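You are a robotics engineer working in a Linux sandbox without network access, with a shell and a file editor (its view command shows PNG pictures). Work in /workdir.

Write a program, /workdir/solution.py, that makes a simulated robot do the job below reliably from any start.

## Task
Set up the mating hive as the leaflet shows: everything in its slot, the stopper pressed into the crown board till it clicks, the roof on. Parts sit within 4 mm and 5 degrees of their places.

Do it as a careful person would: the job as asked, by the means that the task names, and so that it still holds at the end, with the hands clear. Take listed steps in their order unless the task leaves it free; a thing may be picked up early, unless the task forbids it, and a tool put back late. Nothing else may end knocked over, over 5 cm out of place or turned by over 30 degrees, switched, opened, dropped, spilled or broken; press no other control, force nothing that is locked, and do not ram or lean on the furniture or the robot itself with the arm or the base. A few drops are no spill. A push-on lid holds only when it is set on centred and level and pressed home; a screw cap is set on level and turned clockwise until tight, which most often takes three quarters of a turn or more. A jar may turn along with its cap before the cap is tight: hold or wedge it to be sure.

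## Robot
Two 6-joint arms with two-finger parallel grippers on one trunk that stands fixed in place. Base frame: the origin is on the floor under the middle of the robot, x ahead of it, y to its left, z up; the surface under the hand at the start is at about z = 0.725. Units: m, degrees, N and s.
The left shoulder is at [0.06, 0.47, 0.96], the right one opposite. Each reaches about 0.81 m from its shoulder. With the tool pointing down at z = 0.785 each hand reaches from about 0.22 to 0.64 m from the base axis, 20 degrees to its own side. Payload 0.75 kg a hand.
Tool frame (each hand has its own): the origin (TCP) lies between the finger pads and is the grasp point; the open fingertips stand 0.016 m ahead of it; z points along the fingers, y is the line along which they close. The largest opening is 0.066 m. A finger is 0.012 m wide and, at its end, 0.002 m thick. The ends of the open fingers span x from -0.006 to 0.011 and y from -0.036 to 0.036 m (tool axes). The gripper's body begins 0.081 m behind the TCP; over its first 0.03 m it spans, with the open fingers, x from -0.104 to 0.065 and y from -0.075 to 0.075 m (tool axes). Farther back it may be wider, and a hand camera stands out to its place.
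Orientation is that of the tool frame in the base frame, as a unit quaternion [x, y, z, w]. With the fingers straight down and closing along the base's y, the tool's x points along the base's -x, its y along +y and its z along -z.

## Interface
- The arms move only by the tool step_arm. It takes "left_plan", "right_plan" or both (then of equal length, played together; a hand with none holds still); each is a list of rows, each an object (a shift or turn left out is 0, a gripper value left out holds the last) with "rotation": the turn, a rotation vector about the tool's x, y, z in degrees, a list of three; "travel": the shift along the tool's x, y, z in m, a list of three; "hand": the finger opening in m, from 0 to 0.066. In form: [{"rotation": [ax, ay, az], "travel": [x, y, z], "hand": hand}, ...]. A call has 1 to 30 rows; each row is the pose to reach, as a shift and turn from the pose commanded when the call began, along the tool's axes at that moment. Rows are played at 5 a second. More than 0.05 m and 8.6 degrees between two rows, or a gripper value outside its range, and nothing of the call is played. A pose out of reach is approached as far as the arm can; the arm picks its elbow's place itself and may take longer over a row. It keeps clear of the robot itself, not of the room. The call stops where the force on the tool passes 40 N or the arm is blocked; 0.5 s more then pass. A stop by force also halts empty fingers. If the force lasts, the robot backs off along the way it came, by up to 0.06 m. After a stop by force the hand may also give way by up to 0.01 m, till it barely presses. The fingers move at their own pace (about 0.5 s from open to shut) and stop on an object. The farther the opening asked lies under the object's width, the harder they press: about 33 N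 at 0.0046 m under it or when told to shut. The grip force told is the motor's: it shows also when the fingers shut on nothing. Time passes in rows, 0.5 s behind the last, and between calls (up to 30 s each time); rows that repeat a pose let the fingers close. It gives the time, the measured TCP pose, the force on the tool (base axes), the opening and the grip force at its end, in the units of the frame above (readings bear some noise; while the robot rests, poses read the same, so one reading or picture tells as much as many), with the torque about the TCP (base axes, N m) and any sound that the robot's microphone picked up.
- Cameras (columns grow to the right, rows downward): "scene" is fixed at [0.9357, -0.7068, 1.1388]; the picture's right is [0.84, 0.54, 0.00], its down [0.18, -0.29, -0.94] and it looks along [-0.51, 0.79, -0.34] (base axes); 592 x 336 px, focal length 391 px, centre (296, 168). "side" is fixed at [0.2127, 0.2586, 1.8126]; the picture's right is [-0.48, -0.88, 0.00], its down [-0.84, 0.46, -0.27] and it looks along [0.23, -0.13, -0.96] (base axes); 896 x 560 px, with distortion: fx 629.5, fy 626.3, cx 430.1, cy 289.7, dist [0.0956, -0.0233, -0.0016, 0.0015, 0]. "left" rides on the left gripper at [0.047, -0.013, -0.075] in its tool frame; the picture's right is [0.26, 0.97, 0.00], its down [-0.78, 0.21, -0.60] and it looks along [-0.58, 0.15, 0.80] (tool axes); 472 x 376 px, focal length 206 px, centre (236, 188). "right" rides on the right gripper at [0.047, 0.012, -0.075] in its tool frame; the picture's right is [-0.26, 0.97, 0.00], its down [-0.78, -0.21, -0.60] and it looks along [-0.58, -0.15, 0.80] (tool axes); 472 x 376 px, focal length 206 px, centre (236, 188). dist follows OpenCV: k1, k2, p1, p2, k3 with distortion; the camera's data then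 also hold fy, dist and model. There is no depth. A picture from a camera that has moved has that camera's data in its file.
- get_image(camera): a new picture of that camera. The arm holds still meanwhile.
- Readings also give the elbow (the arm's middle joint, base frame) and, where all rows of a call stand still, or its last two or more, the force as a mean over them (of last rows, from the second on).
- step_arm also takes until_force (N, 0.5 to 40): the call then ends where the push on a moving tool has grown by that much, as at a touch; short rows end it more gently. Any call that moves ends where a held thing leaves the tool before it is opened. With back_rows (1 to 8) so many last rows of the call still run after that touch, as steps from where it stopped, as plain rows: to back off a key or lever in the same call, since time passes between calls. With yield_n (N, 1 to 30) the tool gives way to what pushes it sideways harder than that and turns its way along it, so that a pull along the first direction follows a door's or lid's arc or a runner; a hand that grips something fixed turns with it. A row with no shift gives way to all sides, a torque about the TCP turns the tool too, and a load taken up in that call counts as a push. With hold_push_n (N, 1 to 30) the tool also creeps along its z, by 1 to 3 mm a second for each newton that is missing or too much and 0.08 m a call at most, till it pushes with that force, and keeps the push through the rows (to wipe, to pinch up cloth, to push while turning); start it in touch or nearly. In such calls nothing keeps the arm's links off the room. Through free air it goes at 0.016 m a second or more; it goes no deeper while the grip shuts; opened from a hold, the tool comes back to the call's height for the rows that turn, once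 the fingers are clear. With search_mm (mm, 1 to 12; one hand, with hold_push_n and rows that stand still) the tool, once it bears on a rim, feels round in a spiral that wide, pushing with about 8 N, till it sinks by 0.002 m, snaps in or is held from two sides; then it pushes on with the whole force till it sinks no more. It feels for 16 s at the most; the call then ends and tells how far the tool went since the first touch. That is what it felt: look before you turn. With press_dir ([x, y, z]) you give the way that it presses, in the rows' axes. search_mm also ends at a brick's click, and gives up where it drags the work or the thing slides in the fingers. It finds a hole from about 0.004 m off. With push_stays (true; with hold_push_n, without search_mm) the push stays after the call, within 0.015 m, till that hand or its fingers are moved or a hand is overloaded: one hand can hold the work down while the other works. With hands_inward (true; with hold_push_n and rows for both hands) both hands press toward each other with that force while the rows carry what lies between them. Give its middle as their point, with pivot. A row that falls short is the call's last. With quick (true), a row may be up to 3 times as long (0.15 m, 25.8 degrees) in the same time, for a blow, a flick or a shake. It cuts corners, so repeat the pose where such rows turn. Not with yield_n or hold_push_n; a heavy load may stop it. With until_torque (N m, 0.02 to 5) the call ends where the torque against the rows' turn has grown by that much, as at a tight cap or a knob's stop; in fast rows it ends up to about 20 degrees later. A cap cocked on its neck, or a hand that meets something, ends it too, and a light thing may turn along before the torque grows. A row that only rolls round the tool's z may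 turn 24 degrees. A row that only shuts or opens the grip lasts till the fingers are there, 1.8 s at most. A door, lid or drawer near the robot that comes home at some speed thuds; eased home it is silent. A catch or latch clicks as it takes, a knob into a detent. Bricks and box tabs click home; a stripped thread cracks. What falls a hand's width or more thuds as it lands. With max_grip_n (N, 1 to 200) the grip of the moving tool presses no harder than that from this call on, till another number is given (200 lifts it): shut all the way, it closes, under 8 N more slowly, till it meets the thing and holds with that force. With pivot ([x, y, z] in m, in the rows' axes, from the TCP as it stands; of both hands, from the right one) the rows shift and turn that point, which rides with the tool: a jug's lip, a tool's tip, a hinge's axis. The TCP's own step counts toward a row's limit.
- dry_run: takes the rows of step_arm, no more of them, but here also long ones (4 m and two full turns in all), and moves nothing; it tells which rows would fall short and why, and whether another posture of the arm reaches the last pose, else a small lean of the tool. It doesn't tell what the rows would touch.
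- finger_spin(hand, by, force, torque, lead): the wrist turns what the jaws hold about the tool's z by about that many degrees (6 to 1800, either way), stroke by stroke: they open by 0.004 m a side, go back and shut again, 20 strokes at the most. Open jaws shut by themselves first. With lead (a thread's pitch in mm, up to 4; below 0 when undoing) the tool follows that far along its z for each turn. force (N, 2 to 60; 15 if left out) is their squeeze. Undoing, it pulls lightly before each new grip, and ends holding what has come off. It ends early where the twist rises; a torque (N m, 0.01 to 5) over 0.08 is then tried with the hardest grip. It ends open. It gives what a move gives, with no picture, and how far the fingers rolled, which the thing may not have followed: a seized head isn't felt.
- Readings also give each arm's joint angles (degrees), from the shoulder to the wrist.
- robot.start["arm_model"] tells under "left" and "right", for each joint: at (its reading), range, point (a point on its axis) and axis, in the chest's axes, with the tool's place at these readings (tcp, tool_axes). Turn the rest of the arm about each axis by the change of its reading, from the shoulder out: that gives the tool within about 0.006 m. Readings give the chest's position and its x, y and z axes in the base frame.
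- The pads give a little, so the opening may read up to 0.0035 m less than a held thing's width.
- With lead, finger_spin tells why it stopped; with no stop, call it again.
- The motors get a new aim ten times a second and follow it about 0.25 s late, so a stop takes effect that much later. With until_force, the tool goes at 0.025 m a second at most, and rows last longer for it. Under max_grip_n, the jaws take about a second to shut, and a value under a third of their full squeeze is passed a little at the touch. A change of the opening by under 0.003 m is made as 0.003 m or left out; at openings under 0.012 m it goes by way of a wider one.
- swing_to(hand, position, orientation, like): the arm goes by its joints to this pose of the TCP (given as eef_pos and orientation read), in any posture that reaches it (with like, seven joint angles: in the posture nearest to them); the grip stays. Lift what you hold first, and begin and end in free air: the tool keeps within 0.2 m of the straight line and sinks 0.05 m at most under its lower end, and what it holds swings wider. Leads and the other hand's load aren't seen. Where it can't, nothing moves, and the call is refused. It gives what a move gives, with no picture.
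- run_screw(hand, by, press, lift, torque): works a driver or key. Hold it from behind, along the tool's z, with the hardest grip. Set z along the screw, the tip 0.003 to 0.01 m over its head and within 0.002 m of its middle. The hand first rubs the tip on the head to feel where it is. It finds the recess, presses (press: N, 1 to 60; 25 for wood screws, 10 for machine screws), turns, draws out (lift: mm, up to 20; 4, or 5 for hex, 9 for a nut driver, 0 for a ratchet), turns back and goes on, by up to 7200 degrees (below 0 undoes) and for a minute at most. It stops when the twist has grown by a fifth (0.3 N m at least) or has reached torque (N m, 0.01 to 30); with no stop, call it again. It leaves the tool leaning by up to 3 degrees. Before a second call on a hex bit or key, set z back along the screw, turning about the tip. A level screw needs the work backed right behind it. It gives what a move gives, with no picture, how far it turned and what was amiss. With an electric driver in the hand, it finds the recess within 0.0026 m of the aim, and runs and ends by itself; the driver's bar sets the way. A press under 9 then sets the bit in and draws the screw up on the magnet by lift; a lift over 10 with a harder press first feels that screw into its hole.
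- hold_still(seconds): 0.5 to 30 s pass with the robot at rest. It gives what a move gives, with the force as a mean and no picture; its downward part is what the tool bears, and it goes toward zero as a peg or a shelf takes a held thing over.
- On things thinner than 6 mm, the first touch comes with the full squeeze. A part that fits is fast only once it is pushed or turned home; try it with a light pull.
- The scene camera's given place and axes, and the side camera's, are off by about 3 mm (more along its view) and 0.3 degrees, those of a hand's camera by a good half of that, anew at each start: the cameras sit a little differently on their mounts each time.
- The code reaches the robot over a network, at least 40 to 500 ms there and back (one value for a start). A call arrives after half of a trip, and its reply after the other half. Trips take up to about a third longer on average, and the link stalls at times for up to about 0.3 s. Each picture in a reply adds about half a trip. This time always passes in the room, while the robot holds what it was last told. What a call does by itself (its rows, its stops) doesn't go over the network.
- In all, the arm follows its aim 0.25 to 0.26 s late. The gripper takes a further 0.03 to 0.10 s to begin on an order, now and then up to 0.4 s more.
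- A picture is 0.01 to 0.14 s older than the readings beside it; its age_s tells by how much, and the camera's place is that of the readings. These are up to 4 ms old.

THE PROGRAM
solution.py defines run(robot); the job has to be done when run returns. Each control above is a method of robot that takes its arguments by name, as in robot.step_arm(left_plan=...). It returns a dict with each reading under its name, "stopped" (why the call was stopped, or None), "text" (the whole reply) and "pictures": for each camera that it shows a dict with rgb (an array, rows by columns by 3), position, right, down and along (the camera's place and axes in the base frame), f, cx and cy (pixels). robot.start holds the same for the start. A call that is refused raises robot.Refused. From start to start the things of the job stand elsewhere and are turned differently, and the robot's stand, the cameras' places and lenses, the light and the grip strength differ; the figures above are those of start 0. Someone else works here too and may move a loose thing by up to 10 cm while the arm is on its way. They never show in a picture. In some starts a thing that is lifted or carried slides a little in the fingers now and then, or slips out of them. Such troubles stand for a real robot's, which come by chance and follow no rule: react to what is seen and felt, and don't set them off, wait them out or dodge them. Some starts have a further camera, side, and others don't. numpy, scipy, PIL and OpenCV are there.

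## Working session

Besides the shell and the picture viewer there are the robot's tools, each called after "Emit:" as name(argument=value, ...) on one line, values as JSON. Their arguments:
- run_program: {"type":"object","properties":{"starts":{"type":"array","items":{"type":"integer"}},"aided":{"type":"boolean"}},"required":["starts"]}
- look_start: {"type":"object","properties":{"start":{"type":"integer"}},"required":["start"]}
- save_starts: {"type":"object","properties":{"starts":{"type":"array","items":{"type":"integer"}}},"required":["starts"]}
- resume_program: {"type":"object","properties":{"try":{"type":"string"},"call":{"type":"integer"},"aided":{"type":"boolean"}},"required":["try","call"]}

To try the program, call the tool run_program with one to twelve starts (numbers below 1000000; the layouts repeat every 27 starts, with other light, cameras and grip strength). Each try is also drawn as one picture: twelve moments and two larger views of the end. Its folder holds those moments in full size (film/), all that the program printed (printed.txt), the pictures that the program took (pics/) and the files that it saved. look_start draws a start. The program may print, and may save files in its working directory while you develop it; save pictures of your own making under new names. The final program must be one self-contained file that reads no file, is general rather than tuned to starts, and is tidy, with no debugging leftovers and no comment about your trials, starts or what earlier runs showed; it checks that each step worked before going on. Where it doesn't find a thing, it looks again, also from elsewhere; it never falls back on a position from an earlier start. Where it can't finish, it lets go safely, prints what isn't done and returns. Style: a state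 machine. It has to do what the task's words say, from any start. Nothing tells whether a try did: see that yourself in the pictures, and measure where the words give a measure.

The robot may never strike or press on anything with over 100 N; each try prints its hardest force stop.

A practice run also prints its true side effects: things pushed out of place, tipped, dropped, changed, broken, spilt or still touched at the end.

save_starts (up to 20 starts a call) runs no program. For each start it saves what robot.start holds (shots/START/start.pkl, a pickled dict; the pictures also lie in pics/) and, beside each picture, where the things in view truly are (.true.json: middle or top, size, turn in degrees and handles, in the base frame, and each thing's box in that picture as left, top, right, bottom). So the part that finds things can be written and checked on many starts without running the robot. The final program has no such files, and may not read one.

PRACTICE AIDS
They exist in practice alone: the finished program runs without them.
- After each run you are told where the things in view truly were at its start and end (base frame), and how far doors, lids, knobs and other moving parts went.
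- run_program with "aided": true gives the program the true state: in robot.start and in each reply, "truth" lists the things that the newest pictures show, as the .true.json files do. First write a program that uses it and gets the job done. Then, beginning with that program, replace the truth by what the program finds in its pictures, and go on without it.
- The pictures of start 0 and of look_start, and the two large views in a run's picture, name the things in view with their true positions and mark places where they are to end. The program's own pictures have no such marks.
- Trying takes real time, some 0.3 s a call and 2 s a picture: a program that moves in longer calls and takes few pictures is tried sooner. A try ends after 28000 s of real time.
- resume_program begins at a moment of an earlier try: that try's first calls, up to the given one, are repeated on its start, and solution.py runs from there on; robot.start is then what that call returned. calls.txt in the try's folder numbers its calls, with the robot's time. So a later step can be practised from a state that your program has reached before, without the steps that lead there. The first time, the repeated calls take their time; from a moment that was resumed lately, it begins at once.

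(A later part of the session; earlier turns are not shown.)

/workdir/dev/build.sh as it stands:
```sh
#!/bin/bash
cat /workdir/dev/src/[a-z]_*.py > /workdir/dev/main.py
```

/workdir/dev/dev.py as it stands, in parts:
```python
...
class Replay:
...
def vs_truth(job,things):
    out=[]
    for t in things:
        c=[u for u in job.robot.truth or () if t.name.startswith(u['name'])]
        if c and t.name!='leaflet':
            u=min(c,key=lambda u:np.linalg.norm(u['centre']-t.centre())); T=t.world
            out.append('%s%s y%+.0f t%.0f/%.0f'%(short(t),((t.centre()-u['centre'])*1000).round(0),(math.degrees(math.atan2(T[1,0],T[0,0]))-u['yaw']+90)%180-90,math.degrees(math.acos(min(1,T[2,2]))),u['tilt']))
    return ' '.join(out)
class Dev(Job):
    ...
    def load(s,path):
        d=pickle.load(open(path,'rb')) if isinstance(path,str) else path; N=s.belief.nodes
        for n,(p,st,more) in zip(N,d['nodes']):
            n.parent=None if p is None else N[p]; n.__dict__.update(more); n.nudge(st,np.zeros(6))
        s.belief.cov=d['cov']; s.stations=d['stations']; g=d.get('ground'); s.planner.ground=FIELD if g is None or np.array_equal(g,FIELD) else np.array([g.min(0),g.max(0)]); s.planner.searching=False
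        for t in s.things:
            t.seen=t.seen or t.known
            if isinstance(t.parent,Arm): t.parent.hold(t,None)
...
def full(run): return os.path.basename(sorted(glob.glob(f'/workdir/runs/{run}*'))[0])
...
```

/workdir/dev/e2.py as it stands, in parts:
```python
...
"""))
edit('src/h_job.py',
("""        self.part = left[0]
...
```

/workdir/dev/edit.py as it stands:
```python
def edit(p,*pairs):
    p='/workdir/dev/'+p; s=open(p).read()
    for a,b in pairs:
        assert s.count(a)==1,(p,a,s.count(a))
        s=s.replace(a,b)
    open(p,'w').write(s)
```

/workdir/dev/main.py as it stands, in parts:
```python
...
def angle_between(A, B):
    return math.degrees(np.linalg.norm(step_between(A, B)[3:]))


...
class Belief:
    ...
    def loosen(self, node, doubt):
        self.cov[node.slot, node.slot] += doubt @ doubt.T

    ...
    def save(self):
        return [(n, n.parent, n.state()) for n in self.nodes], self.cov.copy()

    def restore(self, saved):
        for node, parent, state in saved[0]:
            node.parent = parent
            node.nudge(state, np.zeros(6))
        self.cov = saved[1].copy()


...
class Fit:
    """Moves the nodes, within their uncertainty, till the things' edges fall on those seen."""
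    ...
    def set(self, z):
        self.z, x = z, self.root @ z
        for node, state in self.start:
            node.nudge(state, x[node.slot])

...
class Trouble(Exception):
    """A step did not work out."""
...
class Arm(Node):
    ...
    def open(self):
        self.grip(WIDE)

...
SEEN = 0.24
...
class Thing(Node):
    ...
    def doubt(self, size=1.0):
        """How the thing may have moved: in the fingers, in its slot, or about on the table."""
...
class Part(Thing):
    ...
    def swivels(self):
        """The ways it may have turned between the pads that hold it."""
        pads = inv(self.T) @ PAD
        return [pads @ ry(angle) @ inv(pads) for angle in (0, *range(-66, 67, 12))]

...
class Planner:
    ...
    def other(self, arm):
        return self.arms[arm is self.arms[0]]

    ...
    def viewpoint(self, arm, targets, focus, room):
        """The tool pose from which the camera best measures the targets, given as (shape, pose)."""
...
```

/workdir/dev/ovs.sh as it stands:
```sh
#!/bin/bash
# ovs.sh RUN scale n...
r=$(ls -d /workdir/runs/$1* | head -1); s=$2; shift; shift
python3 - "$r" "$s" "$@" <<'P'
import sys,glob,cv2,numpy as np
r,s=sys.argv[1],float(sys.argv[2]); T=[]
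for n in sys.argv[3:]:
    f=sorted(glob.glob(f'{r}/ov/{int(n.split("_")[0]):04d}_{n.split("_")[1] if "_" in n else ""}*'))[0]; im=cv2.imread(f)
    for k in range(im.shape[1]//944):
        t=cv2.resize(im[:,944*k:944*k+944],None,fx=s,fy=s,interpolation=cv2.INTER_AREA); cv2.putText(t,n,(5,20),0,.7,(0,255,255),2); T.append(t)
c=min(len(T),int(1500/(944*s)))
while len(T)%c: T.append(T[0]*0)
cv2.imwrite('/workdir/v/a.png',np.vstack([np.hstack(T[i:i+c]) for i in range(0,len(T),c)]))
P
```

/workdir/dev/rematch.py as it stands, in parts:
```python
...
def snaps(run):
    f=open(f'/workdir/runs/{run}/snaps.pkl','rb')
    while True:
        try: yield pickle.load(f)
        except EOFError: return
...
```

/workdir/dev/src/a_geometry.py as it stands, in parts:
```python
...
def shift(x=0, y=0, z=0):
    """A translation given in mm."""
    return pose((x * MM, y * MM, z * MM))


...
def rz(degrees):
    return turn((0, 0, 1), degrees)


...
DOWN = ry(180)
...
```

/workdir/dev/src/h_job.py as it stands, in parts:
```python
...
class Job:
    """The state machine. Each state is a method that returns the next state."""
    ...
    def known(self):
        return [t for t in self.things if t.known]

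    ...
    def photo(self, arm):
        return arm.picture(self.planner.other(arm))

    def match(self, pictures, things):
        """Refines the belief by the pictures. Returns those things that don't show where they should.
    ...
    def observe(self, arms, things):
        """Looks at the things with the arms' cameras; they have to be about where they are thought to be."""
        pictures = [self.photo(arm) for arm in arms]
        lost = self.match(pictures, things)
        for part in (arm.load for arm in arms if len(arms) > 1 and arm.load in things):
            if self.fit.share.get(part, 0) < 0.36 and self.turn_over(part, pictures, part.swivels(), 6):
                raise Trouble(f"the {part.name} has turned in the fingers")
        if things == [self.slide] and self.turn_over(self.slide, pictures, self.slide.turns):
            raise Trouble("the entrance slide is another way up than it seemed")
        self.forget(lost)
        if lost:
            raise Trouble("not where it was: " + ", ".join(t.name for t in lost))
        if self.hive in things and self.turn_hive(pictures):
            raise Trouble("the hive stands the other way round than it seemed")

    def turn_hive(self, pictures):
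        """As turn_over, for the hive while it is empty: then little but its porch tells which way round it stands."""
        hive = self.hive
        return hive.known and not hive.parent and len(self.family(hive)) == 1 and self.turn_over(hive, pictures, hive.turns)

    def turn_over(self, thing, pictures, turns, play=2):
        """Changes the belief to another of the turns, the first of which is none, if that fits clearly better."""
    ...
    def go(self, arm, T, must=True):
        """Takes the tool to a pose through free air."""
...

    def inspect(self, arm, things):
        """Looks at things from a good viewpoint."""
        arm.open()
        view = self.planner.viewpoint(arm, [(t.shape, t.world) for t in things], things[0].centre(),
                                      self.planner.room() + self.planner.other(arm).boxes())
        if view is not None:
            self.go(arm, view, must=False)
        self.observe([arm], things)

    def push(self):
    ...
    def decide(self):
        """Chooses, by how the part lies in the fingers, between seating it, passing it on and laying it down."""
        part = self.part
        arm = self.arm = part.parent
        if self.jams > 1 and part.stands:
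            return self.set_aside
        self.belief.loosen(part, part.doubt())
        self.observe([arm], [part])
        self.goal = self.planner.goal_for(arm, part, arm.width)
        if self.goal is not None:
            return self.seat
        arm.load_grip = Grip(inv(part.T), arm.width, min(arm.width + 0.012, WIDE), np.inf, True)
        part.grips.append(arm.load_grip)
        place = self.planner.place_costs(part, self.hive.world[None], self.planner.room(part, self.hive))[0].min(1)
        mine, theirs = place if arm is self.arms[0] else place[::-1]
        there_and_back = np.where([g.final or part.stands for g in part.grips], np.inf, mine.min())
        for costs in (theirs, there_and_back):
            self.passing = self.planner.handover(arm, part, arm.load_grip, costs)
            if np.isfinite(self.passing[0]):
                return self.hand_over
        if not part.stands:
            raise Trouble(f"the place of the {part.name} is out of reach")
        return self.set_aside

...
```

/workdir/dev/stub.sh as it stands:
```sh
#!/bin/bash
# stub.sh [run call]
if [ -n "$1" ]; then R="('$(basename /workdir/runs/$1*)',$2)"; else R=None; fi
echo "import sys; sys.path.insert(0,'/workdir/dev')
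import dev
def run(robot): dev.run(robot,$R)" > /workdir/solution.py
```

```bash
cd /workdir/dev; sed -n 1,109p src/g_plan.py; wc -l /tmp/o_old /tmp/o_new
```

```text
# ------------------------------------------------------------------ planning

Plan = namedtuple("Plan", "cost arm grip push", defaults=(None, None))
Push = namedtuple("Push", "heading weight ready first last")
RISE = 100
ANYTHING = Boxes.of([(0, 1000, -700, 700, 700, 870)])
BOUNDS = Boxes.of([(800, 1000, -1000, 1000, 700, 1050), *both((740, 1000, 360, 1000, 700, 1060), 1),
                   *both((-300, 1000, 670, 1000, 0, 2000), 1)])


def strain(arm, poses, risk=np.inf):
    """A cost for coming near the arm's limits at any of the poses along the third axis from the end; risk is that of touching them."""
    least = leeway(arm.shoulder, poses).min(-1)
    return np.where(least < -1, np.inf, (np.maximum(20 - least, 0) / 10) ** 2 + np.where(least < 4, risk, 0))


def squeeze(gaps):
    """A cost for narrow gaps."""
    return np.where(gaps < 0.8 * MM, np.inf, (np.maximum(0.007 - gaps, 0) / 0.004) ** 2)


def between(a, b, degrees=4.0):
    """Joint angles from just after a to b."""
    n = int(np.abs(b - a).max() / degrees) + 1
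    return a + (b - a) * np.linspace(0, 1, n + 1)[1:, None]


def sliding(A, B):
    """Poses on the table from just after A to B."""
    angle, way = step_between(A, B)[5], (B - A)[:3, 3]
    n = int(max(abs(angle) / 0.05, np.linalg.norm(way) / 0.008)) + 1
    shares = np.arange(1, n + 1)[:, None] / n
    return list(step_poses(np.c_[A[:3, 3] + shares * way, (math.atan2(A[1, 0], A[0, 0]) + shares * angle) * Z]))


class Planner:
    def __init__(self, arms, hive, things, rng):
        self.arms, self.hive, self.things, self.rng = arms, hive, things, rng
        self.searching, self.ground = True, FIELD
        self.shunned, self.laid, self.tried, self.blocked = Counter(), Counter(), [], []

    def other(self, arm):
        return self.arms[arm is self.arms[0]]

    def room(self, *without, table=True):
        """The boxes of the furniture and of all known things but those that ride on the given ones."""
        room = TRUNK + BOUNDS + TABLE_TOP if table else TRUNK + BOUNDS
        if self.searching:
            room += ANYTHING
        for thing in self.things:
            if thing.known and not any(thing.rides_on(w) for w in without):
                room += thing.boxes()
        return room

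    def route(self, arm, goal):
        """Joint angles that lead to the goal clear of everything, or None."""
        room, hand = self.room(arm) + self.other(arm).boxes(), arm.hand()

        def measure(path):
            frames = links(arm.shoulder, path)
            return np.minimum(hand.gaps(frames[:, 6], room), FOREARM_BOX.gaps(frames[:, 2], room)), frames[:, 6]

        end_gaps, ends = measure(np.array([arm.q, goal]))
        if end_gaps[1] < 0.002:
            return None

        def free(a, b):
            gaps, poses = measure(between(a, b, 1.5))
            away = np.linalg.norm(poses[:, None, :3, 3] - ends[:, :3, 3], axis=2)
            return np.all(gaps >= np.minimum((end_gaps - 0.003 + 8 * margin * away).min(1), margin))

        vias = np.array([pose(unit((arm.shoulder - T[:3, 3]) * (1, 1, 0)) * inward + Z * up) @ T
                         for T in ends for up in (0.05, 0.11, 0.18) for inward in (0, 0.07)])
        nodes = np.vstack([arm.q, goal, arm.home, joints_for(arm.shoulder, vias)[leeway(arm.shoulder, vias) > 0]])
        for margin in (0.03, 0.03, 0.02, 0.012):
            chain = shortest_chain(nodes, free)
            if chain:
                return [nodes[k] for k in chain]
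            more = nodes[self.rng.integers(len(nodes), size=60)] + self.rng.normal(size=(60, 6)) * (15, 12, 15, 20, 15, 30)
            more = np.clip(more, JOINT_LOW, JOINT_HIGH)
            nodes = np.vstack([nodes, more[measure(more)[0] > 0.035][:15]])
        return None

    def lookouts(self, arm, focus, room, distances, tilts, more=()):
        """Tool poses in free air from which the camera looks at a point."""
        ways = np.array([rz(a) @ ry(tilt) @ DOWN for a in range(0, 360, 15) for tilt in tilts])
        offsets = np.array([shift(z=-d) @ rz(roll) @ rx(-20) for d in distances for roll in range(0, 360, 45)])
        tools = (pose(focus) @ ways[:, None] @ offsets @ inv(arm.camera.T)).reshape(-1, 4, 4)
        for place in self.blocked:
            tools = tools[np.linalg.norm(tools[:, :3, 3] - place, axis=1) > 0.12]
        tools = np.array([*more, *self.rng.permutation(tools[leeway(arm.shoulder, tools) > 8])[:500]]).reshape(-1, 4, 4)
        forearms = links(arm.shoulder, joints_for(arm.shoulder, tools))[:, 2]
        return tools[np.minimum(gripper(WIDE).gaps(tools, room), FOREARM_BOX.gaps(forearms, room)) > 0.035][:200]

    def fresh_view(self, focus, pictures):
        """An empty hand and its pose for looking at a point from near, and from elsewhere than in the pictures."""
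        options = []
        for arm in (arm for arm in self.arms if not arm.load):
            room = self.room() + self.other(arm).boxes() if self.other(arm).load else self.room()
            for tool in self.lookouts(arm, focus, room, (250, 300, 360, 440), (10, 20, 30, 40)):
                eye = (tool @ arm.camera.T)[:3, 3]
                apart = min([0.16] + [np.linalg.norm(eye - p.camera.world[:3, 3]) for p in pictures])
                hidden = room.hide(eye[None], focus + CORNERS[1::2] * (0.04, 0.04, 0.01)).mean()
                effort = np.abs(joints_for(arm.shoulder, tool) - arm.q).max() / 4000
                options.append((np.linalg.norm(eye - focus) / 2 - apart + hidden / 4 + effort, arm, tool))
        return min(options, key=lambda option: option[0])[1:] if options else (None, None)

  119 /tmp/o_old
  119 /tmp/o_new
  238 total
```

```bash
cd /workdir/dev; python - <<'E'
a=[l.split() for l in open('/tmp/o_old')]; b=[l.split() for l in open('/tmp/o_new')]
def cls(x): return 'ERR' if x[1]=='ERR' else 'miss' if x[2]=='--' else 'good' if 0<=float(x[3])<20 else 'notruth' if float(x[3])<0 else 'bad'
from collections import Counter
print(Counter(map(cls,a)),Counter(map(cls,b)))
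for x,y in zip(a,b):
    if cls(x)!=cls(y) or cls(y) in('bad','miss'): print(x[0],x[1:4],y[1:4])
E
sed -n 152,300p src/g_plan.py
```

```text
Counter({'good': 109, 'miss': 10}) Counter({'good': 110, 'miss': 9})
044_start13/cases/0330_exclud.pkl ['3', '--', 'T'] ['3', '--', 'T']
044_start14/cases/0043_slide.pkl ['4', '--', 'T'] ['4', '--', 'T']
057_start1030/cases/0084_slide.pkl ['2', '--', 'T'] ['2', '--', 'T']
057_start1042/cases/0057_exclud.pkl ['4', '--', 'T'] ['4', '--', 'T']
060_start1004/cases/1556_board.pkl ['3', '--', 'T'] ['3', '--', 'T']
060_start1004/cases/1606_roof.pkl ['4', '--', 'T'] ['4', '--', 'T']
060_start1008/cases/0768_stoppe.pkl ['3', '--', 'T'] ['3', '--', 'T']
060_start1043/cases/0118_slide.pkl ['2', '--', 'T'] ['2', '--', 'T']
064_start3027/cases/0491_roof.pkl ['3', '--', 'T'] ['3', '--', 'T']
068_start3055/cases/0067_slide.pkl ['3', '--', 'T'] ['3', 'ok', '11']
    def place_costs(self, part, hives, room=None):
        """For each hive pose, arm, goal and grip, the cost of seating the part."""
        final = np.flatnonzero([g.final for g in part.grips])
        grips = [part.grips[k] for k in final]
        poses = np.array(part.goals)[:, None] @ np.array([g.T for g in grips])
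        way = hives[:, None, None, None] @ np.stack([poses, poses @ shift(z=-BACK_OFF), part.stops[0] @ poses], 2)
        room = HIVE.solid if room is None else HIVE.solid + room.moved(inv(hives[0]))
        cost = np.array([squeeze(grip_gaps(grips, goal, room, True) + 0.002) for goal in part.goals])
        out = np.full((len(hives), 2, len(part.goals), len(part.grips)), np.inf, np.float32)
        out[..., final] = np.stack([strain(arm, way, 3 * HOPELESS) + cost for arm in self.arms], 1)
        return out

    def plan(self, part):
        """The cheapest way to get a part seated: directly, by the other hand, after laying it down anew, or after a push."""
        pick = self.pick_costs(part, part.grips)
        place = self.place_costs(part, self.hive.world[None], self.room(part, self.hive))[0].min(1)
        cost = pick + np.minimum(place, detours(part, place.min(1))[:, None] + 3 * self.laid[part])
        for k in np.argsort(pick + [4 * g.final for g in part.grips], axis=None)[:16]:
            a, g = np.unravel_index(k, pick.shape)
            if pick[a, g] + HANDOVER_COST + place[1 - a].min() < cost.min():
                passing = self.handover(self.arms[a], part, part.grips[g], place[1 - a], 4 * MM)
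                cost[a, g] = min(cost[a, g], pick[a, g] + HANDOVER_COST + passing[0])
        a, g = np.unravel_index(cost.argmin(), cost.shape)
        plans = [Plan(cost[a, g], self.arms[a], part.grips[g])]
        least = PUSH_COST + place.min() + self.shunned[part]
        if is_pushable(part) and cost[a, g] > least + 2 and (pick.min() > 2 or not part.stands):
            pushing = self.pushes(part)[0]
            plans.append(pushing._replace(cost=least + pushing.cost))
        return min(plans, key=lambda plan: plan.cost)

    def distance(self, thing):
        return min(np.linalg.norm((thing.centre() - arm.shoulder)[:2]) for arm in self.arms)

    def pushes(self, part):
        """Plans, the best first, for pushing a light part with the fingertips to where it is easier to take."""
        room, around, others = self.room(), self.room(part), self.room(part, table=False)
        start, hand, plans = part.T, gripper(0), [Plan(np.inf, None)]
        grips = [g for g, gap in zip(part.grips, grip_gaps(part.grips, laid_down(part), TABLE_TOP)) if gap > MM]
        farthest = max(self.distance(part) - 0.01, 0.66)
        for heading, length in product(range(0, 360, 15), (0.03, 0.06, 0.09)) if grips else ():
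            way = rz(heading)[:3, 0]
            shifts = np.array([pose(way * d) for d in np.linspace(0, length, 5)])
            gaps = part.shape.solid.gaps(shifts @ start, others, 0.05)
            if gaps[1:].min() < min(gaps[0], 0.012) or not self.on_table(part.shape, shifts[-1:] @ start, 0.02)[0]:
                continue
            part.T = shifts[-1] @ laid_down(part)
            next_push = 8 + 40 * max(self.distance(part) - 0.5, 0) if self.distance(part) < farthest else np.inf
            cost = min(self.pick_costs(part, grips[::len(grips) // 100 + 1]).min(), next_push)
            cost += 30 * (0.05 - gaps[-1]) + 10 * length + self.shunned[heading]
            part.T, best = start, Plan(plans[0].cost + 4, None)
            for (tip, lead, weight, extra), arm in product(touches(part, way), self.arms):
                tools = pose(tip) @ LEANS[:, None]
                poses = np.concatenate([pose(lead) @ tools @ shift(z=-BACK_OFF), pose(lead) @ tools, shifts @ tools], 1)
                costs = cost + extra + strain(arm, poses) / 2 + 1 + LEANS[:, 2, 2]
                k = np.argsort(costs)[:min(60, (costs < best.cost).sum())]
                if len(k):
                    ahead, behind = hand.gaps(poses[k, :2], room, 0.008), hand.gaps(poses[k, 2:], around, 0.008)
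                    clear = np.hstack([ahead.reshape(len(k), -1), behind.reshape(len(k), -1)]).min(1)
                    costs = costs[k] + squeeze(clear + 0.002 * (clear > 0.002))
                    if costs.min() < best.cost:
                        best = Plan(costs.min(), arm, push=Push(heading, weight, *poses[k[costs.argmin()], (1, 2, -1)]))
            if best.push:
                plans = sorted(plans + [best], key=lambda plan: plan.cost)
        return plans

    def handover(self, giver, part, held, place, gap=2 * MM):
        """The cost, the other hand's grip and the part's pose for passing a held part on."""
        cost = place + [g.cost for g in part.grips]
        for g in np.argsort(cost)[:min(40, np.isfinite(cost).sum())]:
            if both_fit(held, part.grips[g], gap):
                meeting = self.meeting(giver, held.T, part.grips[g].T)
                if meeting is not None:
                    return cost[g], part.grips[g], meeting
        return np.inf, None, None

    def goal_for(self, arm, part, width):
        """The goal at which the arm can seat the part as it holds it now, or None."""
        grip, room = Grip(inv(part.T), width, WIDE, 0, True), self.room(part, self.hive).moved(inv(self.hive.world)) + HIVE.solid
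        tools = np.array(part.goals) @ grip.T
        way = self.hive.world @ np.stack([tools, tools @ shift(z=-BACK_OFF), part.stops[0] @ tools], 1)
        cost = strain(arm, way, 0) + [squeeze(grip_gaps([grip], goal, room, True)[0] + 0.005) for goal in part.goals]
        return part.goals[cost.argmin()] if np.isfinite(cost.min()) else None

    def aside(self, arm, part, rest):
        """A free spot to lay the held part on, a given way up, from which it is cheap to take it again, or None."""
        held, room, hand = part.T, self.room(part), gripper(min(arm.width + 2 * RELEASE, WIDE))
        foot, tips = apply(rest, part.shape.hull)[:, 2].min(), hand.moved(rest @ inv(held)).corners()[..., 2].min()
        rest = pose(-Z * np.clip(tips, foot - 0.012, foot)) @ rest
        spots = step_poses(self.rng.uniform((0.3, -0.52, TABLE, 0, 0, -math.pi), (0.58, 0.52, TABLE, 0, 0, math.pi), (2500, 6))) @ rest
        spots = spots[self.on_table(part.shape, spots, 0.01)]
        tools = spots @ inv(held)
        cost = strain(arm, np.stack([tools, tools @ shift(z=-BACK_OFF), shift(z=60) @ tools], 1))
        spots, tools, cost = (x[np.isfinite(cost)] for x in (spots, tools, cost))
        cost += squeeze(hand.gaps(tools, room, 0.008) + 0.002)
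        gaps = part.shape.solid.gaps(spots, self.room(part, table=False), 0.09)
        cost += np.where(gaps < 0.02, np.inf, (0.09 - gaps) * 30)
        options, count = [], min(60, np.isfinite(cost).sum())
        for k in {*np.argsort(cost)[:count:4], *np.argsort(cost + 60 * np.abs(spots[:, 1, 3]))[:count:6]}:
            part.parent, part.T = None, spots[k]
            options.append((cost[k] + self.plan(part).cost, k))
        part.parent, part.T = arm, held
        return spots[min(options)[1]] if options else None

    def meeting(self, giver, held, taken):
        """A pose of a part in the air at which both arms reach their grips on it, or None."""
        taker, room = self.other(giver), self.room(giver)
        poses = step_poses(np.pad(np.random.default_rng(0).uniform((0.3, -0.06, 0.93), (0.46, 0.06, 1.08), (3000, 3)), ((0, 0), (0, 3))))
        poses[:, :3, :3] = Rotation.random(3000, random_state=0).as_matrix()
        back = np.array([EYE, shift(z=-2 * BACK_OFF)])
        least = np.min([leeway(arm.shoulder, poses[:, None] @ T @ back) for arm, T in ((giver, held), (taker, taken))], (0, 2))
        for k in np.argsort(-least)[:min(20, (least > 10).sum())]:
            one, two = (arm.boxes(joints_for(arm.shoulder, poses[k] @ T)) for arm, T in ((giver, held), (taker, taken)))
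            elbows = Boxes(one.poses[-2:], one.halves[-2:]), Boxes(two.poses[-2:], two.halves[-2:])
            if min(one.gaps(EYE, room + elbows[1]), two.gaps(EYE, room + elbows[0])) > 0.035:
                return poses[k]
        return None

    def on_table(self, shape, poses, overhang):
        """Whether the shape, at each pose, keeps to the part of the table that the things were found on."""
        corners = apply(poses, shape.hull)[..., :2]
        return np.all((corners > self.ground[0] - overhang) & (corners < self.ground[1] + overhang), (1, 2))

    def drag(self, goal, vias):
        """The cheapest way to slide the hive to a pose: cost, arm, grip and the hive's poses."""
        hive, room = self.hive, self.room(self.hive)
        start, poses, others = hive.world, np.array([g.T for g in hive.grips]), self.room(self.hive, table=False)
        ends = self.pick_costs(hive, hive.grips, 0) + squeeze(grip_gaps(hive.grips, goal, room))
        ends += [strain(arm, goal @ poses[:, None] @ shift(z=-2 * BACK_OFF)[None]) + (np.inf if arm.load else 0) for arm in self.arms]
        options = []
        for via in (start, *vias) if np.isfinite(ends.min()) else ():
            way = np.array([*sliding(start, via), *sliding(via, goal)])
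            if len(options) < 12 and is_free(way, others):
                cost = ends + [strain(arm, way @ poses[:, None]) for arm in self.arms] + len(way) / 25
                options += [(cost[a, g], a, g, way) for a, g in zip(*np.nonzero(np.isfinite(cost)))]
        for cost, a, g, way in sorted(options, key=lambda option: option[0]):
            arm, grip = self.arms[a], hive.grips[g]
            steady = np.abs(np.diff(joints_for(arm.shoulder, way @ grip.T), axis=0)).max() < 45
            if steady and gripper(grip.width).gaps(way @ grip.T, room).min() > 0.008:
                return cost, arm, grip, way
        return np.inf, None, None, None

    def effort(self, parts, bound=np.inf):
        """The cost of seating the parts in turn, with the hive where it is thought to be."""
        total = 0
        for part, cap in zip(parts, caps(parts)):
            total += min(self.plan(part).cost, cap)
            part.known = False
            if total > bound:
                break
```

```bash
cd /workdir/dev; python - <<'E'
from edit import edit
edit('src/h_job.py',
('''    def inspect(self, arm, things):
        """Looks at things from a good viewpoint."""''','''    def inspect(self, arm, things, *others):
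        """Looks at things from a good viewpoint; other arms look from where they are."""'''),
('''            self.go(arm, view, must=False)
        self.observe([arm], things)
''','''            self.go(arm, view, must=False)
        self.observe([arm, *others], things)
'''),
('''        """Chooses, by how the part lies in the fingers, between seating it, passing it on and laying it down."""
''','''        """Chooses, by how the part lies in the fingers, between seating it, passing it on and laying it down.
        After a jam, which may have shifted it far, it is held up for the other hand to look at."""
'''),
('''        self.belief.loosen(part, part.doubt())
        self.observe([arm], [part])
''','''        self.belief.loosen(part, part.doubt())
        if self.jams:
            self.go(arm, shift(380, 100 * arm.mirror, 1030) @ rz(self.rng.uniform(-80, 20) * arm.mirror) @ DOWN, must=False)
            self.inspect(self.planner.other(arm), [part], arm)
        else:
            self.observe([arm], [part])
'''))
E
./build.sh; python lint.py | grep -v unused; grep -n "def shift" -A3 src/a_geometry.py
cat > sw2.py <<'E'
from rematch import *
def test(run):
    name=full(run); r=Replay(name); calls=[x for x in r.L[1:] if not isinstance(x[2],str)]
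    job=Dev(r); job.snap=lambda *a:None; cnt=0
    low=set()
    for l in open(f'/workdir/runs/{name}/log.txt'):
        m=re.match(r' *(\d+) +\d+s match (lr|rl) (\w+) ([\d.]+)/',l)
        if m and (float(m[4])<0.37 or 'LOST' in l): low.add(int(m[1]))
    for S in snaps(name):
        if S['n'] not in low: continue
        job.load(S); things=[job.things[k] for k in S['things']]
        held=[t for t in things if isinstance(t.parent,Arm) and t is not job.hive]
        if not held: continue
        t=held[0]; pics=[]
        for n in S['pics']:
            _,a,rep=calls[n-1]; r.n=n; r.truth=rep.get('truth') or r.truth; arm=job.arms[a['camera']=='right']
            arm.call=lambda *x,**k:rep; pics.append(job.photo(arm))
        job.depth=1; lost=Job.match(job,pics,things); sh=job.fit.share.get(t,0)
        if sh>0.36: continue
        before=job.belief.save(); out=[]; t0=time.process_time(); cnt+=1
        for k,T in enumerate(t.swivels()):
            t.T=t.T@T; job.belief.loosen(t,t.doubt(6 if k else 2))
            f=Fit(job.belief,pics,[t],job.known(),tries=4); out.append((f.merit,k,f.share[t],f.due[t],vs_truth(job,[t]))); job.belief.restore(before)
        b=max(out[1:])
        if b[0]-out[0][0]>2.5: print(name[-4:],S['n'],len(pics),'%.2f'%sh,'| now %.1f %.2f/%.0f %s'%(out[0][0],*out[0][2:]),'| best %+.1f k%d %.2f/%.0f %s'%(b[0]-out[0][0],*b[1:]),'%.0fs'%(time.process_time()-t0),flush=True)
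    print(name,cnt,'searches',flush=True)
for run in sys.argv[1:]: test(run)
E
(python sw2.py 068_start3043 068_start3047 068_start3048 068_start3049 068_start3051 068_start3052 068_start3053 068_start3054 068_start3056 068_start3057 067_start3035 067_start3036 067_start3037 067_start3038 067_start3039 067_start3040 067_start3041 067_start3042 > /tmp/sw2.txt 2>&1 &); ./stub.sh 068_start3050 303
```

```text
long lines 0 lines 2500
38:def shift(x=0, y=0, z=0):
39-    """A translation given in mm."""
40-    return pose((x * MM, y * MM, z * MM))
41-
```

Emit:
resume_program(try="068_start3050", call=303, aided=true)

```text
start 3050: the program ran to its end; ended at 1244 s after 331 calls; force stops 0; side effects: none; picture: runs/070_start3050/film.png
truly, at the start (base frame, m): mating hive middle [0.496, -0.024, 0.784], turned 88.0 degrees; fondant feeder middle [0.312, 0.008, 0.773], turned -32.0 degrees; comb frame middle [0.523, -0.186, 0.781], turned -88.0 degrees; comb frame middle [0.525, -0.23, 0.781], turned -88.0 degrees; comb frame middle [0.526, -0.274, 0.781], turned -88.0 degrees; comb frame middle [0.528, -0.318, 0.781], turned -88.0 degrees; queen excluder middle [0.529, -0.358, 0.786], turned -88.0 degrees; entrance slide middle [0.584, -0.415, 0.73], turned 133.0 degrees; crown board middle [0.639, 0.326, 0.736], turned 92.0 degrees; hive roof middle [0.328, 0.301, 0.758], turned -87.0 degrees; stopper middle [0.384, -0.426, 0.736], turned 75.0 degrees; slide holder middle [0.36, -0.3, 0.741], turned 0.0 degrees; frame holder middle [0.526, -0.27, 0.738], turned -88.0 degrees
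truly, at the end (base frame, m): mating hive middle [0.371, -0.046, 0.784], turned 143.0 degrees; fondant feeder middle [0.301, -0.007, 0.785], turned 143.0 degrees; comb frame middle [0.376, -0.064, 0.793], turned 143.0 degrees; comb frame middle [0.349, -0.044, 0.793], turned -37.0 degrees; comb frame middle [0.404, -0.086, 0.793], turned 143.0 degrees; comb frame middle [0.431, -0.106, 0.793], turned -37.0 degrees; queen excluder middle [0.328, -0.027, 0.786], turned 143.0 degrees; entrance slide middle [0.443, -0.017, 0.765], turned 143.0 degrees; crown board middle [0.365, -0.055, 0.848], turned 143.0 degrees; hive roof middle [0.364, -0.055, 0.862], turned 143.0 degrees; stopper middle [0.365, -0.055, 0.848], turned -49.0 degrees; slide holder middle [0.36, -0.3, 0.741], turned 0.0 degrees; frame holder middle [0.526, -0.27, 0.738], turned -88.0 degrees
Trouble: not where it was: comb frame 2 x1; Trouble: the comb frame 2 has turned in the fingers x1; Trouble: the right arm cannot reach there x1; The hive is set up x1 |  634  1244s END placed ['slide', 'exclud', 'feeder', 'fr1', 'fr2', 'fr3', 'fr4', 'board', 'stoppe', 'roof'] real 411s
```

```bash
cd /workdir/dev; cut -c1-200 /workdir/runs/070_start3050/log.txt | head -40; cat /tmp/sw2.txt; sed -n '/ 12[0-9]  /,/ 17[0-9]  /p' /workdir/runs/068_start3057/log.txt | cut -c1-200 | head -30
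```

```text
 303     0s ALL hive[12.  7.  0.] y-0 t0/0 roof[  9. -10.  -0.] y-1 t0/0 holder[ 5. -3.  0.] y-0 t0/0 board[ 3. -2.  0.] y-0 t0/0 feeder[11.  8. -0.] y-0 t0/0 holder[ 3. -3.  0.] y-0 t0/0 slide[12.  6
 304     0s match r fr2 0.13/110  0.1s fr2[ 13.  11. -26.] y-0 t2/33
 307   624s match rl hive 0.62/945 | off [ -1.   -4.9 104.6] [ 1.4 -0.1  0.2] LOST ['comb frame 2'] 2.2s fr2[ 14.  12. -23.] y-0 t1/32 hive[ 4. -0.  0.] y-1 t0/0
Trouble: not where it was: comb frame 2
 313   644s match lr fr2 0.28/456 LOST ['comb frame 2'] 0.8s fr2[ 16.  -4. -24.] y+0 t7/37
Trouble: the comb frame 2 has turned in the fingers
 317   657s match lr fr2 0.58/409  0.5s fr2[ 5. -0. -0.] y+1 t38/38
 321   666s match rl fr2 0.47/253 hive 0.61/699 | off [  2.3   5.3 108.4] [ 1.6 -0.2 -0.6]  1.0s fr2[6. 0. 0.] y+0 t2/1 hive[ 6. -1.  0.] y-0 t0/0
 335   690s    lower True [ 0.3 -0.8 -1.1] miss 1.0 F [-0.3, 0.9, 1.5]
 337   690s match rl fr2 0.20/130 hive 0.49/458 | off [ 0.3  3.6 19.5] [ 2.3 -0.3  0.4]  1.0s fr2[ 2. -2.  2.] y-0 t2/1 hive[ 3. -2.  0.] y-1 t0/0
Trouble: the right arm cannot reach there
 343   710s match lr fr2 0.57/403  0.4s fr2[ 3. -2. -2.] y+1 t37/37
Passing it to the other hand
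 346   723s take left comb frame 2 tilt 48 q [ -39.   19.   80.  -48.   75. -104.] w 18.0
 349   728s match lr fr2 0.31/145  0.3s fr2[ 3. -1. -3.] y+1 t10/10
 353   734s match lr fr2 0.37/183  0.4s fr2[ 3. -1. -0.] y+1 t10/10
 357   742s    lower True [-0.4 -0.1  0.1] miss 0.5 F [0.9, -1.0, 1.2]
 360   747s    width 17.2
 365   760s match rl fr2 0.53/462  0.5s fr2[ 5. -1.  1.] y+1 t46/46
Passing it to the other hand
 367   771s take right comb frame 2 tilt 28 q [  75.   23.   68.  -28.   84. -146.] w 18.0
 371   780s match rl fr2 0.37/192  0.4s fr2[ 3. -1. -0.] y-0 t23/23
 375   785s match rl fr2 0.46/250  0.4s fr2[ 2. -2.  2.] y-1 t23/23
 378   787s match rl fr2 0.31/194  0.4s fr2[ 2. -3.  1.] y-1 t23/23
 380   794s    lower True [-0.8  0.4  0.3] miss 1.0 F [0.5, 0.7, 1.6]
 383   800s    width 17.2
 390   825s match lr fr2 0.55/448  0.6s fr2[-0. -2.  2.] y-0 t9/10
 394   833s match rl fr2 0.44/374 hive 0.65/836 | off [ -0.6  -2.6 109.2] [-0.4 -0.5  0. ]  1.2s fr2[1. 1. 0.] y-1 t1/2 hive[1. 0. 0.] y-1 t0/0
 402   848s    lower True [ 0.2 -0.3  0.5] miss 0.4 F [1.1, -0.9, 1.6]
 404   848s match rl fr2 0.52/189 hive 0.61/668 | off [ 0.1 -0.7 19.3] [-0.5 -0.1 -0.1]  1.0s fr2[2. 1. 0.] y-1 t1/1 hive[1. 1. 0.] y-1 t0/0
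 407   854s    lower True [-0.5 -0.5 -0.9] miss 1.3 F [0.3, 0.4, 0.8]
 409   854s match rl fr2 0.45/171 hive 0.61/624 | off [ 0.   1.1 11.4] [0.3 0.  0.2]  1.0s fr2[2. 1. 0.] y-0 t0/1 hive[1. 1. 0.] y-1 t0/0
 412   860s    lower True [ 0.1 -0.1  0. ] miss 0.2 F [1.6, -0.1, 1.5]
 414   860s match rl fr2 0.47/162 hive 0.60/585 | off [0.  0.2 6.5] [-0.1 -0.1  0.1]  1.0s fr2[ 1.  2. -0.] y-1 t0/1 hive[1. 1. 0.] y-1 t0/0
 415   863s    lower True [ 0.2 -0.7  1. ] miss 1.2 F [-0.3, -2.2, 4.1]
 417   863s match rl fr2 0.38/158 hive 0.58/560 | off [-1.1  0.2  1. ] [-0.   0.2 -0. ]  1.0s fr2[2. 2. 0.] y-1 t0/0 hive[1. 2. 0.] y-1 t0/0
 424   873s match rl fr2 0.54/215 hive 0.67/939 | off [-1.1  0.3  0.9] [0.2 0.3 0.1]  1.2s fr2[ 2.  2. -0.] y-1 t0/0 hive[1. 2. 0.] y-1 t0/0
Taking the comb frame 3
 424   873s take right comb frame 3 tilt 1 q [  22.   38.   77.    1.   64. -160.] w 18.0
 426   881s match r holder 0.60/393 holder 0.82/111 fr3 0.65/129 fr4 0.78/87  0.6s holder[ 4. -2.  0.] y-0 t0/0 holder[ 3. -1.  0.] y-0 t0/0
068_start3043 3 searches
068_start3047 1 searches
068_start3048 1 searches
3049 373 2 0.15 | now -7.2 0.21/197 fr4[-7.  9. 10.] y+0 t9/5 | best +8.3 k7 0.44/163 fr4[-4. -2.  3.] y-0 t8/5 4s
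3049 379 2 0.24 | now 3.8 0.43/199 fr4[-5.  1.  4.] y+0 t5/8 | best +2.7 k6 0.44/213 fr4[-6.  1.  4.] y+0 t5/8 3s
3049 388 2 0.22 | now -7.6 0.25/207 fr4[-6.  8.  6.] y+1 t0/2 | best +12.8 k7 0.48/197 fr4[-4.  1.  3.] y-0 t4/2 3s
068_start3049 17 searches
3051 281 2 0.22 | now -12.7 0.37/138 fr2[ 7. -2.  0.] y+0 t1/1 | best +12.8 k6 0.42/146 fr2[ 7. -3.  0.] y+0 t1/1 2s
3051 289 2 0.26 | now -2.6 0.30/115 fr2[ 7. -4. -0.] y-1 t1/0 | best +2.7 k7 0.34/61 fr2[ 7. -2. -0.] y-0 t1/0 1s
3051 324 2 0.28 | now -5.1 0.38/165 fr3[ 6. -4.  0.] y-1 t1/1 | best +7.4 k7 0.42/140 fr3[ 6. -4.  0.] y-1 t2/1 2s
3051 370 2 0.28 | now -4.2 0.37/120 fr4[ 6. -4.  0.] y-0 t1/0 | best +4.6 k7 0.41/110 fr4[ 7. -4.  0.] y-0 t1/0 2s
3051 377 2 0.28 | now -2.6 0.34/112 fr4[ 6. -3.  0.] y-0 t1/1 | best +3.0 k7 0.42/95 fr4[ 7. -3. -0.] y-0 t1/1 2s
068_start3051 11 searches
068_start3052 4 searches
068_start3053 5 searches
068_start3054 9 searches
068_start3056 8 searches
068_start3057 0 searches
067_start3035 0 searches
067_start3036 18 searches
067_start3037 0 searches
067_start3038 2 searches
067_start3039 7 searches
067_start3040 6 searches
067_start3041 5 searches
067_start3042 2 searches
 120   312s match r exclud 0.57/58  0.1s exclud[14.  3. -0.] y-0 t3/3
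 125   324s match rl exclud 0.56/122 hive 0.70/1016 | off [ -0.4  -0.2 125.3] [-0.1  0.1 -0.1]  0.9s exclud[ 8. -2.  0.] y+0 t0/0 hive[9. 1. 0.] y+0 t0/0
 126   327s    lower True [-0.1  0.3  0.1] miss 0.3 F [0.2, 0.1, 1.7]
 128   327s match rl exclud 0.58/121 hive 0.69/1000 | off [  0.1   0.4 108.6] [0.2 0.2 0. ]  1.0s exclud[ 9. -2. -0.] y+0 t0/0 hive[10.  0.  0.] y+0 t0/0
 130   332s    lower True [-0.2  0.2  1.9] miss 1.1 F [-2.0, -3.2, 3.9]
 132   332s match rl exclud 0.56/117 hive 0.70/991 | off [  0.4  -0.6 104.1] [-0.6 -0.3  0.1]  0.9s exclud[ 9. -2. -1.] y+0 t1/1 hive[10.  0.  0.] y+0 t0/0
 139   345s    lower True [-1.   1.1  1.3] miss 1.8 F [-1.3, -3.0, 5.5]
 141   345s match rl exclud 0.55/120 hive 0.70/946 | off [  1.5 -10.   97.7] [-7.7 -0.   0.2]  0.9s exclud[ 8. -2. -2.] y+1 t8/7 hive[10.  1.  0.] y+0 t0/0
 146   352s match rl exclud 0.57/117 hive 0.67/962 | off [ -0.2  -2.1 101.1] [-2.3 -0.3 -0. ]  1.0s exclud[ 8. -4. -3.] y+0 t2/2 hive[10. -0.  0.] y+0 t0/0
 152   361s match rl exclud 0.56/120 hive 0.67/973 | off [ -0.7  -2.9 100.7] [-2.7  0.  -0. ]  0.9s exclud[ 8. -4. -3.] y+0 t3/2 hive[9. 0. 0.] y+0 t0/0
Trouble: the right arm cannot reach there
 155   368s match r exclud 0.64/64  0.1s exclud[ 8. -2. -4.] y+1 t3/2
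 161   386s match rl exclud 0.50/166 hive 0.69/948 | off [ -1.5   3.1 129.3] [-1.3 -0.5 -0.7]  0.9s exclud[9. 1. 0.] y+1 t1/1 hive[9. 2. 0.] y+0 t0/0
 164   393s    lower True [ 0.6 -0.1 -0. ] miss 0.7 F [-2.6, -4.2, -0.4]
 166   393s match rl exclud 0.61/162 hive 0.69/847 | off [ -0.5  -0.2 108.5] [0.1 0.1 0. ]  0.8s exclud[9. 1. 1.] y+0 t0/0 hive[9. 2. 0.] y+0 t0/0
 168   398s    lower True [-0.3 -0.6 -0.8] miss 1.1 F [5.8, 9.8, 1.0]
 170   398s match rl exclud 0.59/168 hive 0.69/820 | off [ -0.1   1.  101.7] [0.2 0.1 0.1]  0.7s exclud[9. 1. 1.] y+0 t0/0 hive[9. 2. 0.] y+0 t0/0
```

```bash
cd /workdir/dev; python - <<'E'
from edit import edit
edit('src/h_job.py',
('''        for part in (arm.load for arm in arms if len(arms) > 1 and arm.load in things):
            if self.fit.share.get(part, 0) < 0.36 and self.turn_over(part, pictures, part.swivels(), 6):
                raise Trouble(f"the {part.name} has turned in the fingers")
''','''        for part in (arm.load for arm in arms if len(arms) > 1 and arm.load in things):
            if self.has_swivelled(part, pictures):
                raise Trouble(f"the {part.name} has turned in the fingers")
'''),
('''    def turn_hive(self, pictures):
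''','''    def has_swivelled(self, part, pictures):
        """Follows a held part that fits the pictures poorly to where it has slid. Tells whether it has turned far."""
        before = part.T
        if self.fit.share.get(part, 0) < 0.36:
            self.turn_over(part, pictures, part.swivels(), 6)
        return angle_between(before, part.T) > 10

    def turn_hive(self, pictures):
'''))
E
./build.sh; python lint.py | grep -v unused; ./stub.sh; awk '$1>=345 && $1<=420' /workdir/runs/068_start3049/log.txt | cut -c1-190; cat /tmp/sw2.txt | tail -3; ./ovs.sh 068_start3049 0.75 366 373
```

```text
long lines 0 lines 2507
 347   623s    lower True [-0.2  0.2  1.2] miss 0.6 F [0.0, 1.0, 1.2]
 349   623s match rl fr3 0.35/125 hive 0.72/834 | off [ 0.4 -0.4  1.2] [-0.2  0.  -0. ]  1.2s fr3[-2.  1.  0.] y+1 t0/1 hive[-1.  0.  0.] y+1 t0/0
 356   632s match rl fr3 0.58/162 hive 0.73/1101 | off [ 1.8 -0.1  1. ] [-0.8 -1.3  0. ]  1.4s fr3[-2. -1. -0.] y+1 t2/0 hive[-1. -0.  0.] y+1 t0/0
 356   632s take right comb frame 4 tilt 30 q [ 34.  22. 113. -40.  23.  64.] w 18.0
 358   640s match r holder 0.54/434 fr4 0.64/133  0.5s holder[ 0. -0.  0.] y+1 t0/0 holder[-2. -3.  0.] y+1 t0/0
 361   644s match r fr4 0.67/168 holder 0.58/501  0.5s fr4[-0.  0.  1.] y+1 t1/0 holder[-0. -1.  0.] y+1 t0/0
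 364   650s    lower True [-0.4 -0.8 -0.5] miss 1.0 F [-3.6, -2.1, 1.1]
 365   652s    width 17.2
 368   656s match r fr4 0.15/125  0.2s fr4[19.  1. 19.] y+0 t4/1
 373   671s match rl fr4 0.15/193 hive 0.74/708 | off [ -3.8   8.7 107.5] [5.1 0.8 0.2]  1.9s fr4[-7. 15. 13.] y-0 t5/5 hive[-4. -1.  0.] y+1 t0/0
 376   676s match rl fr4 0.20/193 hive 0.74/717 | off [  0.2  17.6 107.4] [8.1 0.1 0.2]  1.4s fr4[-5.  2.  9.] y+1 t8/1 hive[-4. -1.  0.] y+1 t0/0
 379   680s match rl fr4 0.24/166 hive 0.73/698 | off [ -0.    0.  111.4] [-0.5  0.4 -0.2]  1.2s fr4[-5.  1.  7.] y+0 t1/8 hive[-4. -1.  0.] y+1 t0/0
 386   694s    lower True [-2.7  3.   0.9] miss 4.5 F [-5.0, -1.3, 1.1]
 388   694s match rl fr4 0.22/160 hive 0.75/634 | off [ 2.6 -4.  17.6] [0.2 0.3 0.3]  1.3s fr4[-6.  8.  7.] y+0 t0/2 hive[-3.  0.  0.] y+1 t0/0
 394   701s match rl fr4 0.28/200 hive 0.73/633 | off [ 1.8 -5.1 16.2] [-0.9 -0.7  1.6]  1.4s fr4[-6.  7.  5.] y+1 t1/1 hive[-3.  1.  0.] y+1 t0/0
 400   709s match rl fr4 0.32/189 hive 0.74/655 | off [ 0.2 -5.9 19.4] [-2.6 -0.7  0.9]  1.7s fr4[-6.  5.  4.] y-0 t3/3 hive[-3.  1.  0.] y+1 t0/0
 406   717s match rl fr4 0.35/167 hive 0.74/649 | off [-0.6 -5.6 17.4] [-1.9  0.1  1.1]  1.4s fr4[-6.  6.  3.] y+0 t2/2 hive[-3.  1.  0.] y+1 t0/0
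 409   723s    lower True [-0.  -0.1 -0.9] miss 0.5 F [1.4, 3.2, 2.1]
 411   723s match rl fr4 0.34/151 hive 0.74/621 | off [ 0.3  0.3 11.1] [ 1.5 -0.1  0.5]  1.3s fr4[-5.  5.  3.] y+1 t2/3 hive[-3.  1.  0.] y+0 t0/0
 415   728s match rl fr4 0.39/160 hive 0.74/621 | off [ 0.3  1.5 10.7] [ 0.9 -0.6 -0.1]  1.4s fr4[-6.  2.  2.] y-0 t1/1 hive[-3.  1.  0.] y+1 t0/0
067_start3040 6 searches
067_start3041 5 searches
067_start3042 2 searchesTraceback (most recent call last):
  File "<stdin>", line 4, in <module>
IndexError: list index out of range
```

```bash
cd /workdir/dev; python - <<'E'
import re,glob,collections,numpy as np
D=collections.defaultdict(list)
for f in glob.glob('/workdir/runs/06[2-8]_*/log.txt'):
    L=open(f).read().split('\n')
    for a,b in zip(L,L[1:]):
        if '   width' in a:
            m=re.match(r' *(\d+) +\d+s match [lr] (\w+) ([\d.]+)/(\d+).*?\[(.*?)\]',b)
            if m and m[2]!='hive' and 'LOST' not in b: D[re.sub(r'\d','',m[2])].append((float(m[3]),int(m[4]),f[14:27],m[1],np.linalg.norm([float(x) for x in m[5].split()])))
for k,v in D.items():
    s=np.array([x[0] for x in v]); print(k,len(v),np.percentile(s,[2,10,50]).round(2),(s<.25).sum(),(s<.33).sum(),[(x[0],x[1],x[2][-4:],x[3],round(x[4])) for x in v if x[0]<.33][:14])
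E
```

```text
slide 131 [0.29 0.38 0.58] 2 5 [(0.23, 132, '3013', '75', 5), (0.23, 62, '3011', '86', 2), (0.29, 138, '3032', '107', 5), (0.28, 120, '3039', '102', 7), (0.32, 135, '3007', '274', 10)]
exclud 66 [0.22 0.38 0.49] 2 3 [(0.17, 65, '3001', '695', 9), (0.19, 68, '3001', '1031', 8), (0.29, 57, '3040', '120', 5)]
feeder 58 [0.49 0.55 0.68] 0 0 []
fr 259 [0.22 0.3  0.42] 13 47 [(0.3, 109, '3017', '224', 2), (0.22, 105, '3017', '271', 4), (0.26, 107, '3017', '323', 5), (0.18, 120, '3029', '337', 13), (0.23, 128, '3033', '277', 2), (0.31, 100, '3026', '295', 2), (0.31, 100, '3026', '364', 2), (0.28, 99, '3026', '440', 3), (0.14, 118, '3013', '278', 6), (0.29, 47, '3013', '331', 8), (0.31, 76, '3013', '346', 5), (0.25, 112, '3013', '398', 5), (0.3, 81, '3013', '415', 4), (0.32, 120, '3013', '460', 6)]
board 58 [0.45 0.47 0.59] 0 0 []
stoppe 58 [0.38 0.46 0.66] 1 1 [(0.15, 29, '3023', '572', 6)]
roof 59 [0.45 0.54 0.62] 0 0 []
```

```bash
cd /workdir/dev; python - <<'E'
from edit import edit
edit('src/h_job.py',
('''        After a jam, which may have shifted it far, it is held up for the other hand to look at."""
''','''        After a jam, or if it hardly shows, it is held up for the other hand to look at."""
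'''),
('''        if self.jams:
            self.go(arm, shift(380,''','''        if not self.jams:
            self.observe([arm], [part])
        if self.jams or self.fit.share.get(part, 0) < SEEN:
            self.go(arm, shift(380,'''),
('''[part], arm)
        else:
            self.observe([arm], [part])
''','''[part], arm)
'''))
E
./build.sh; python lint.py | grep -v unused; ./stub.sh
```

```text
long lines 0 lines 2507
```

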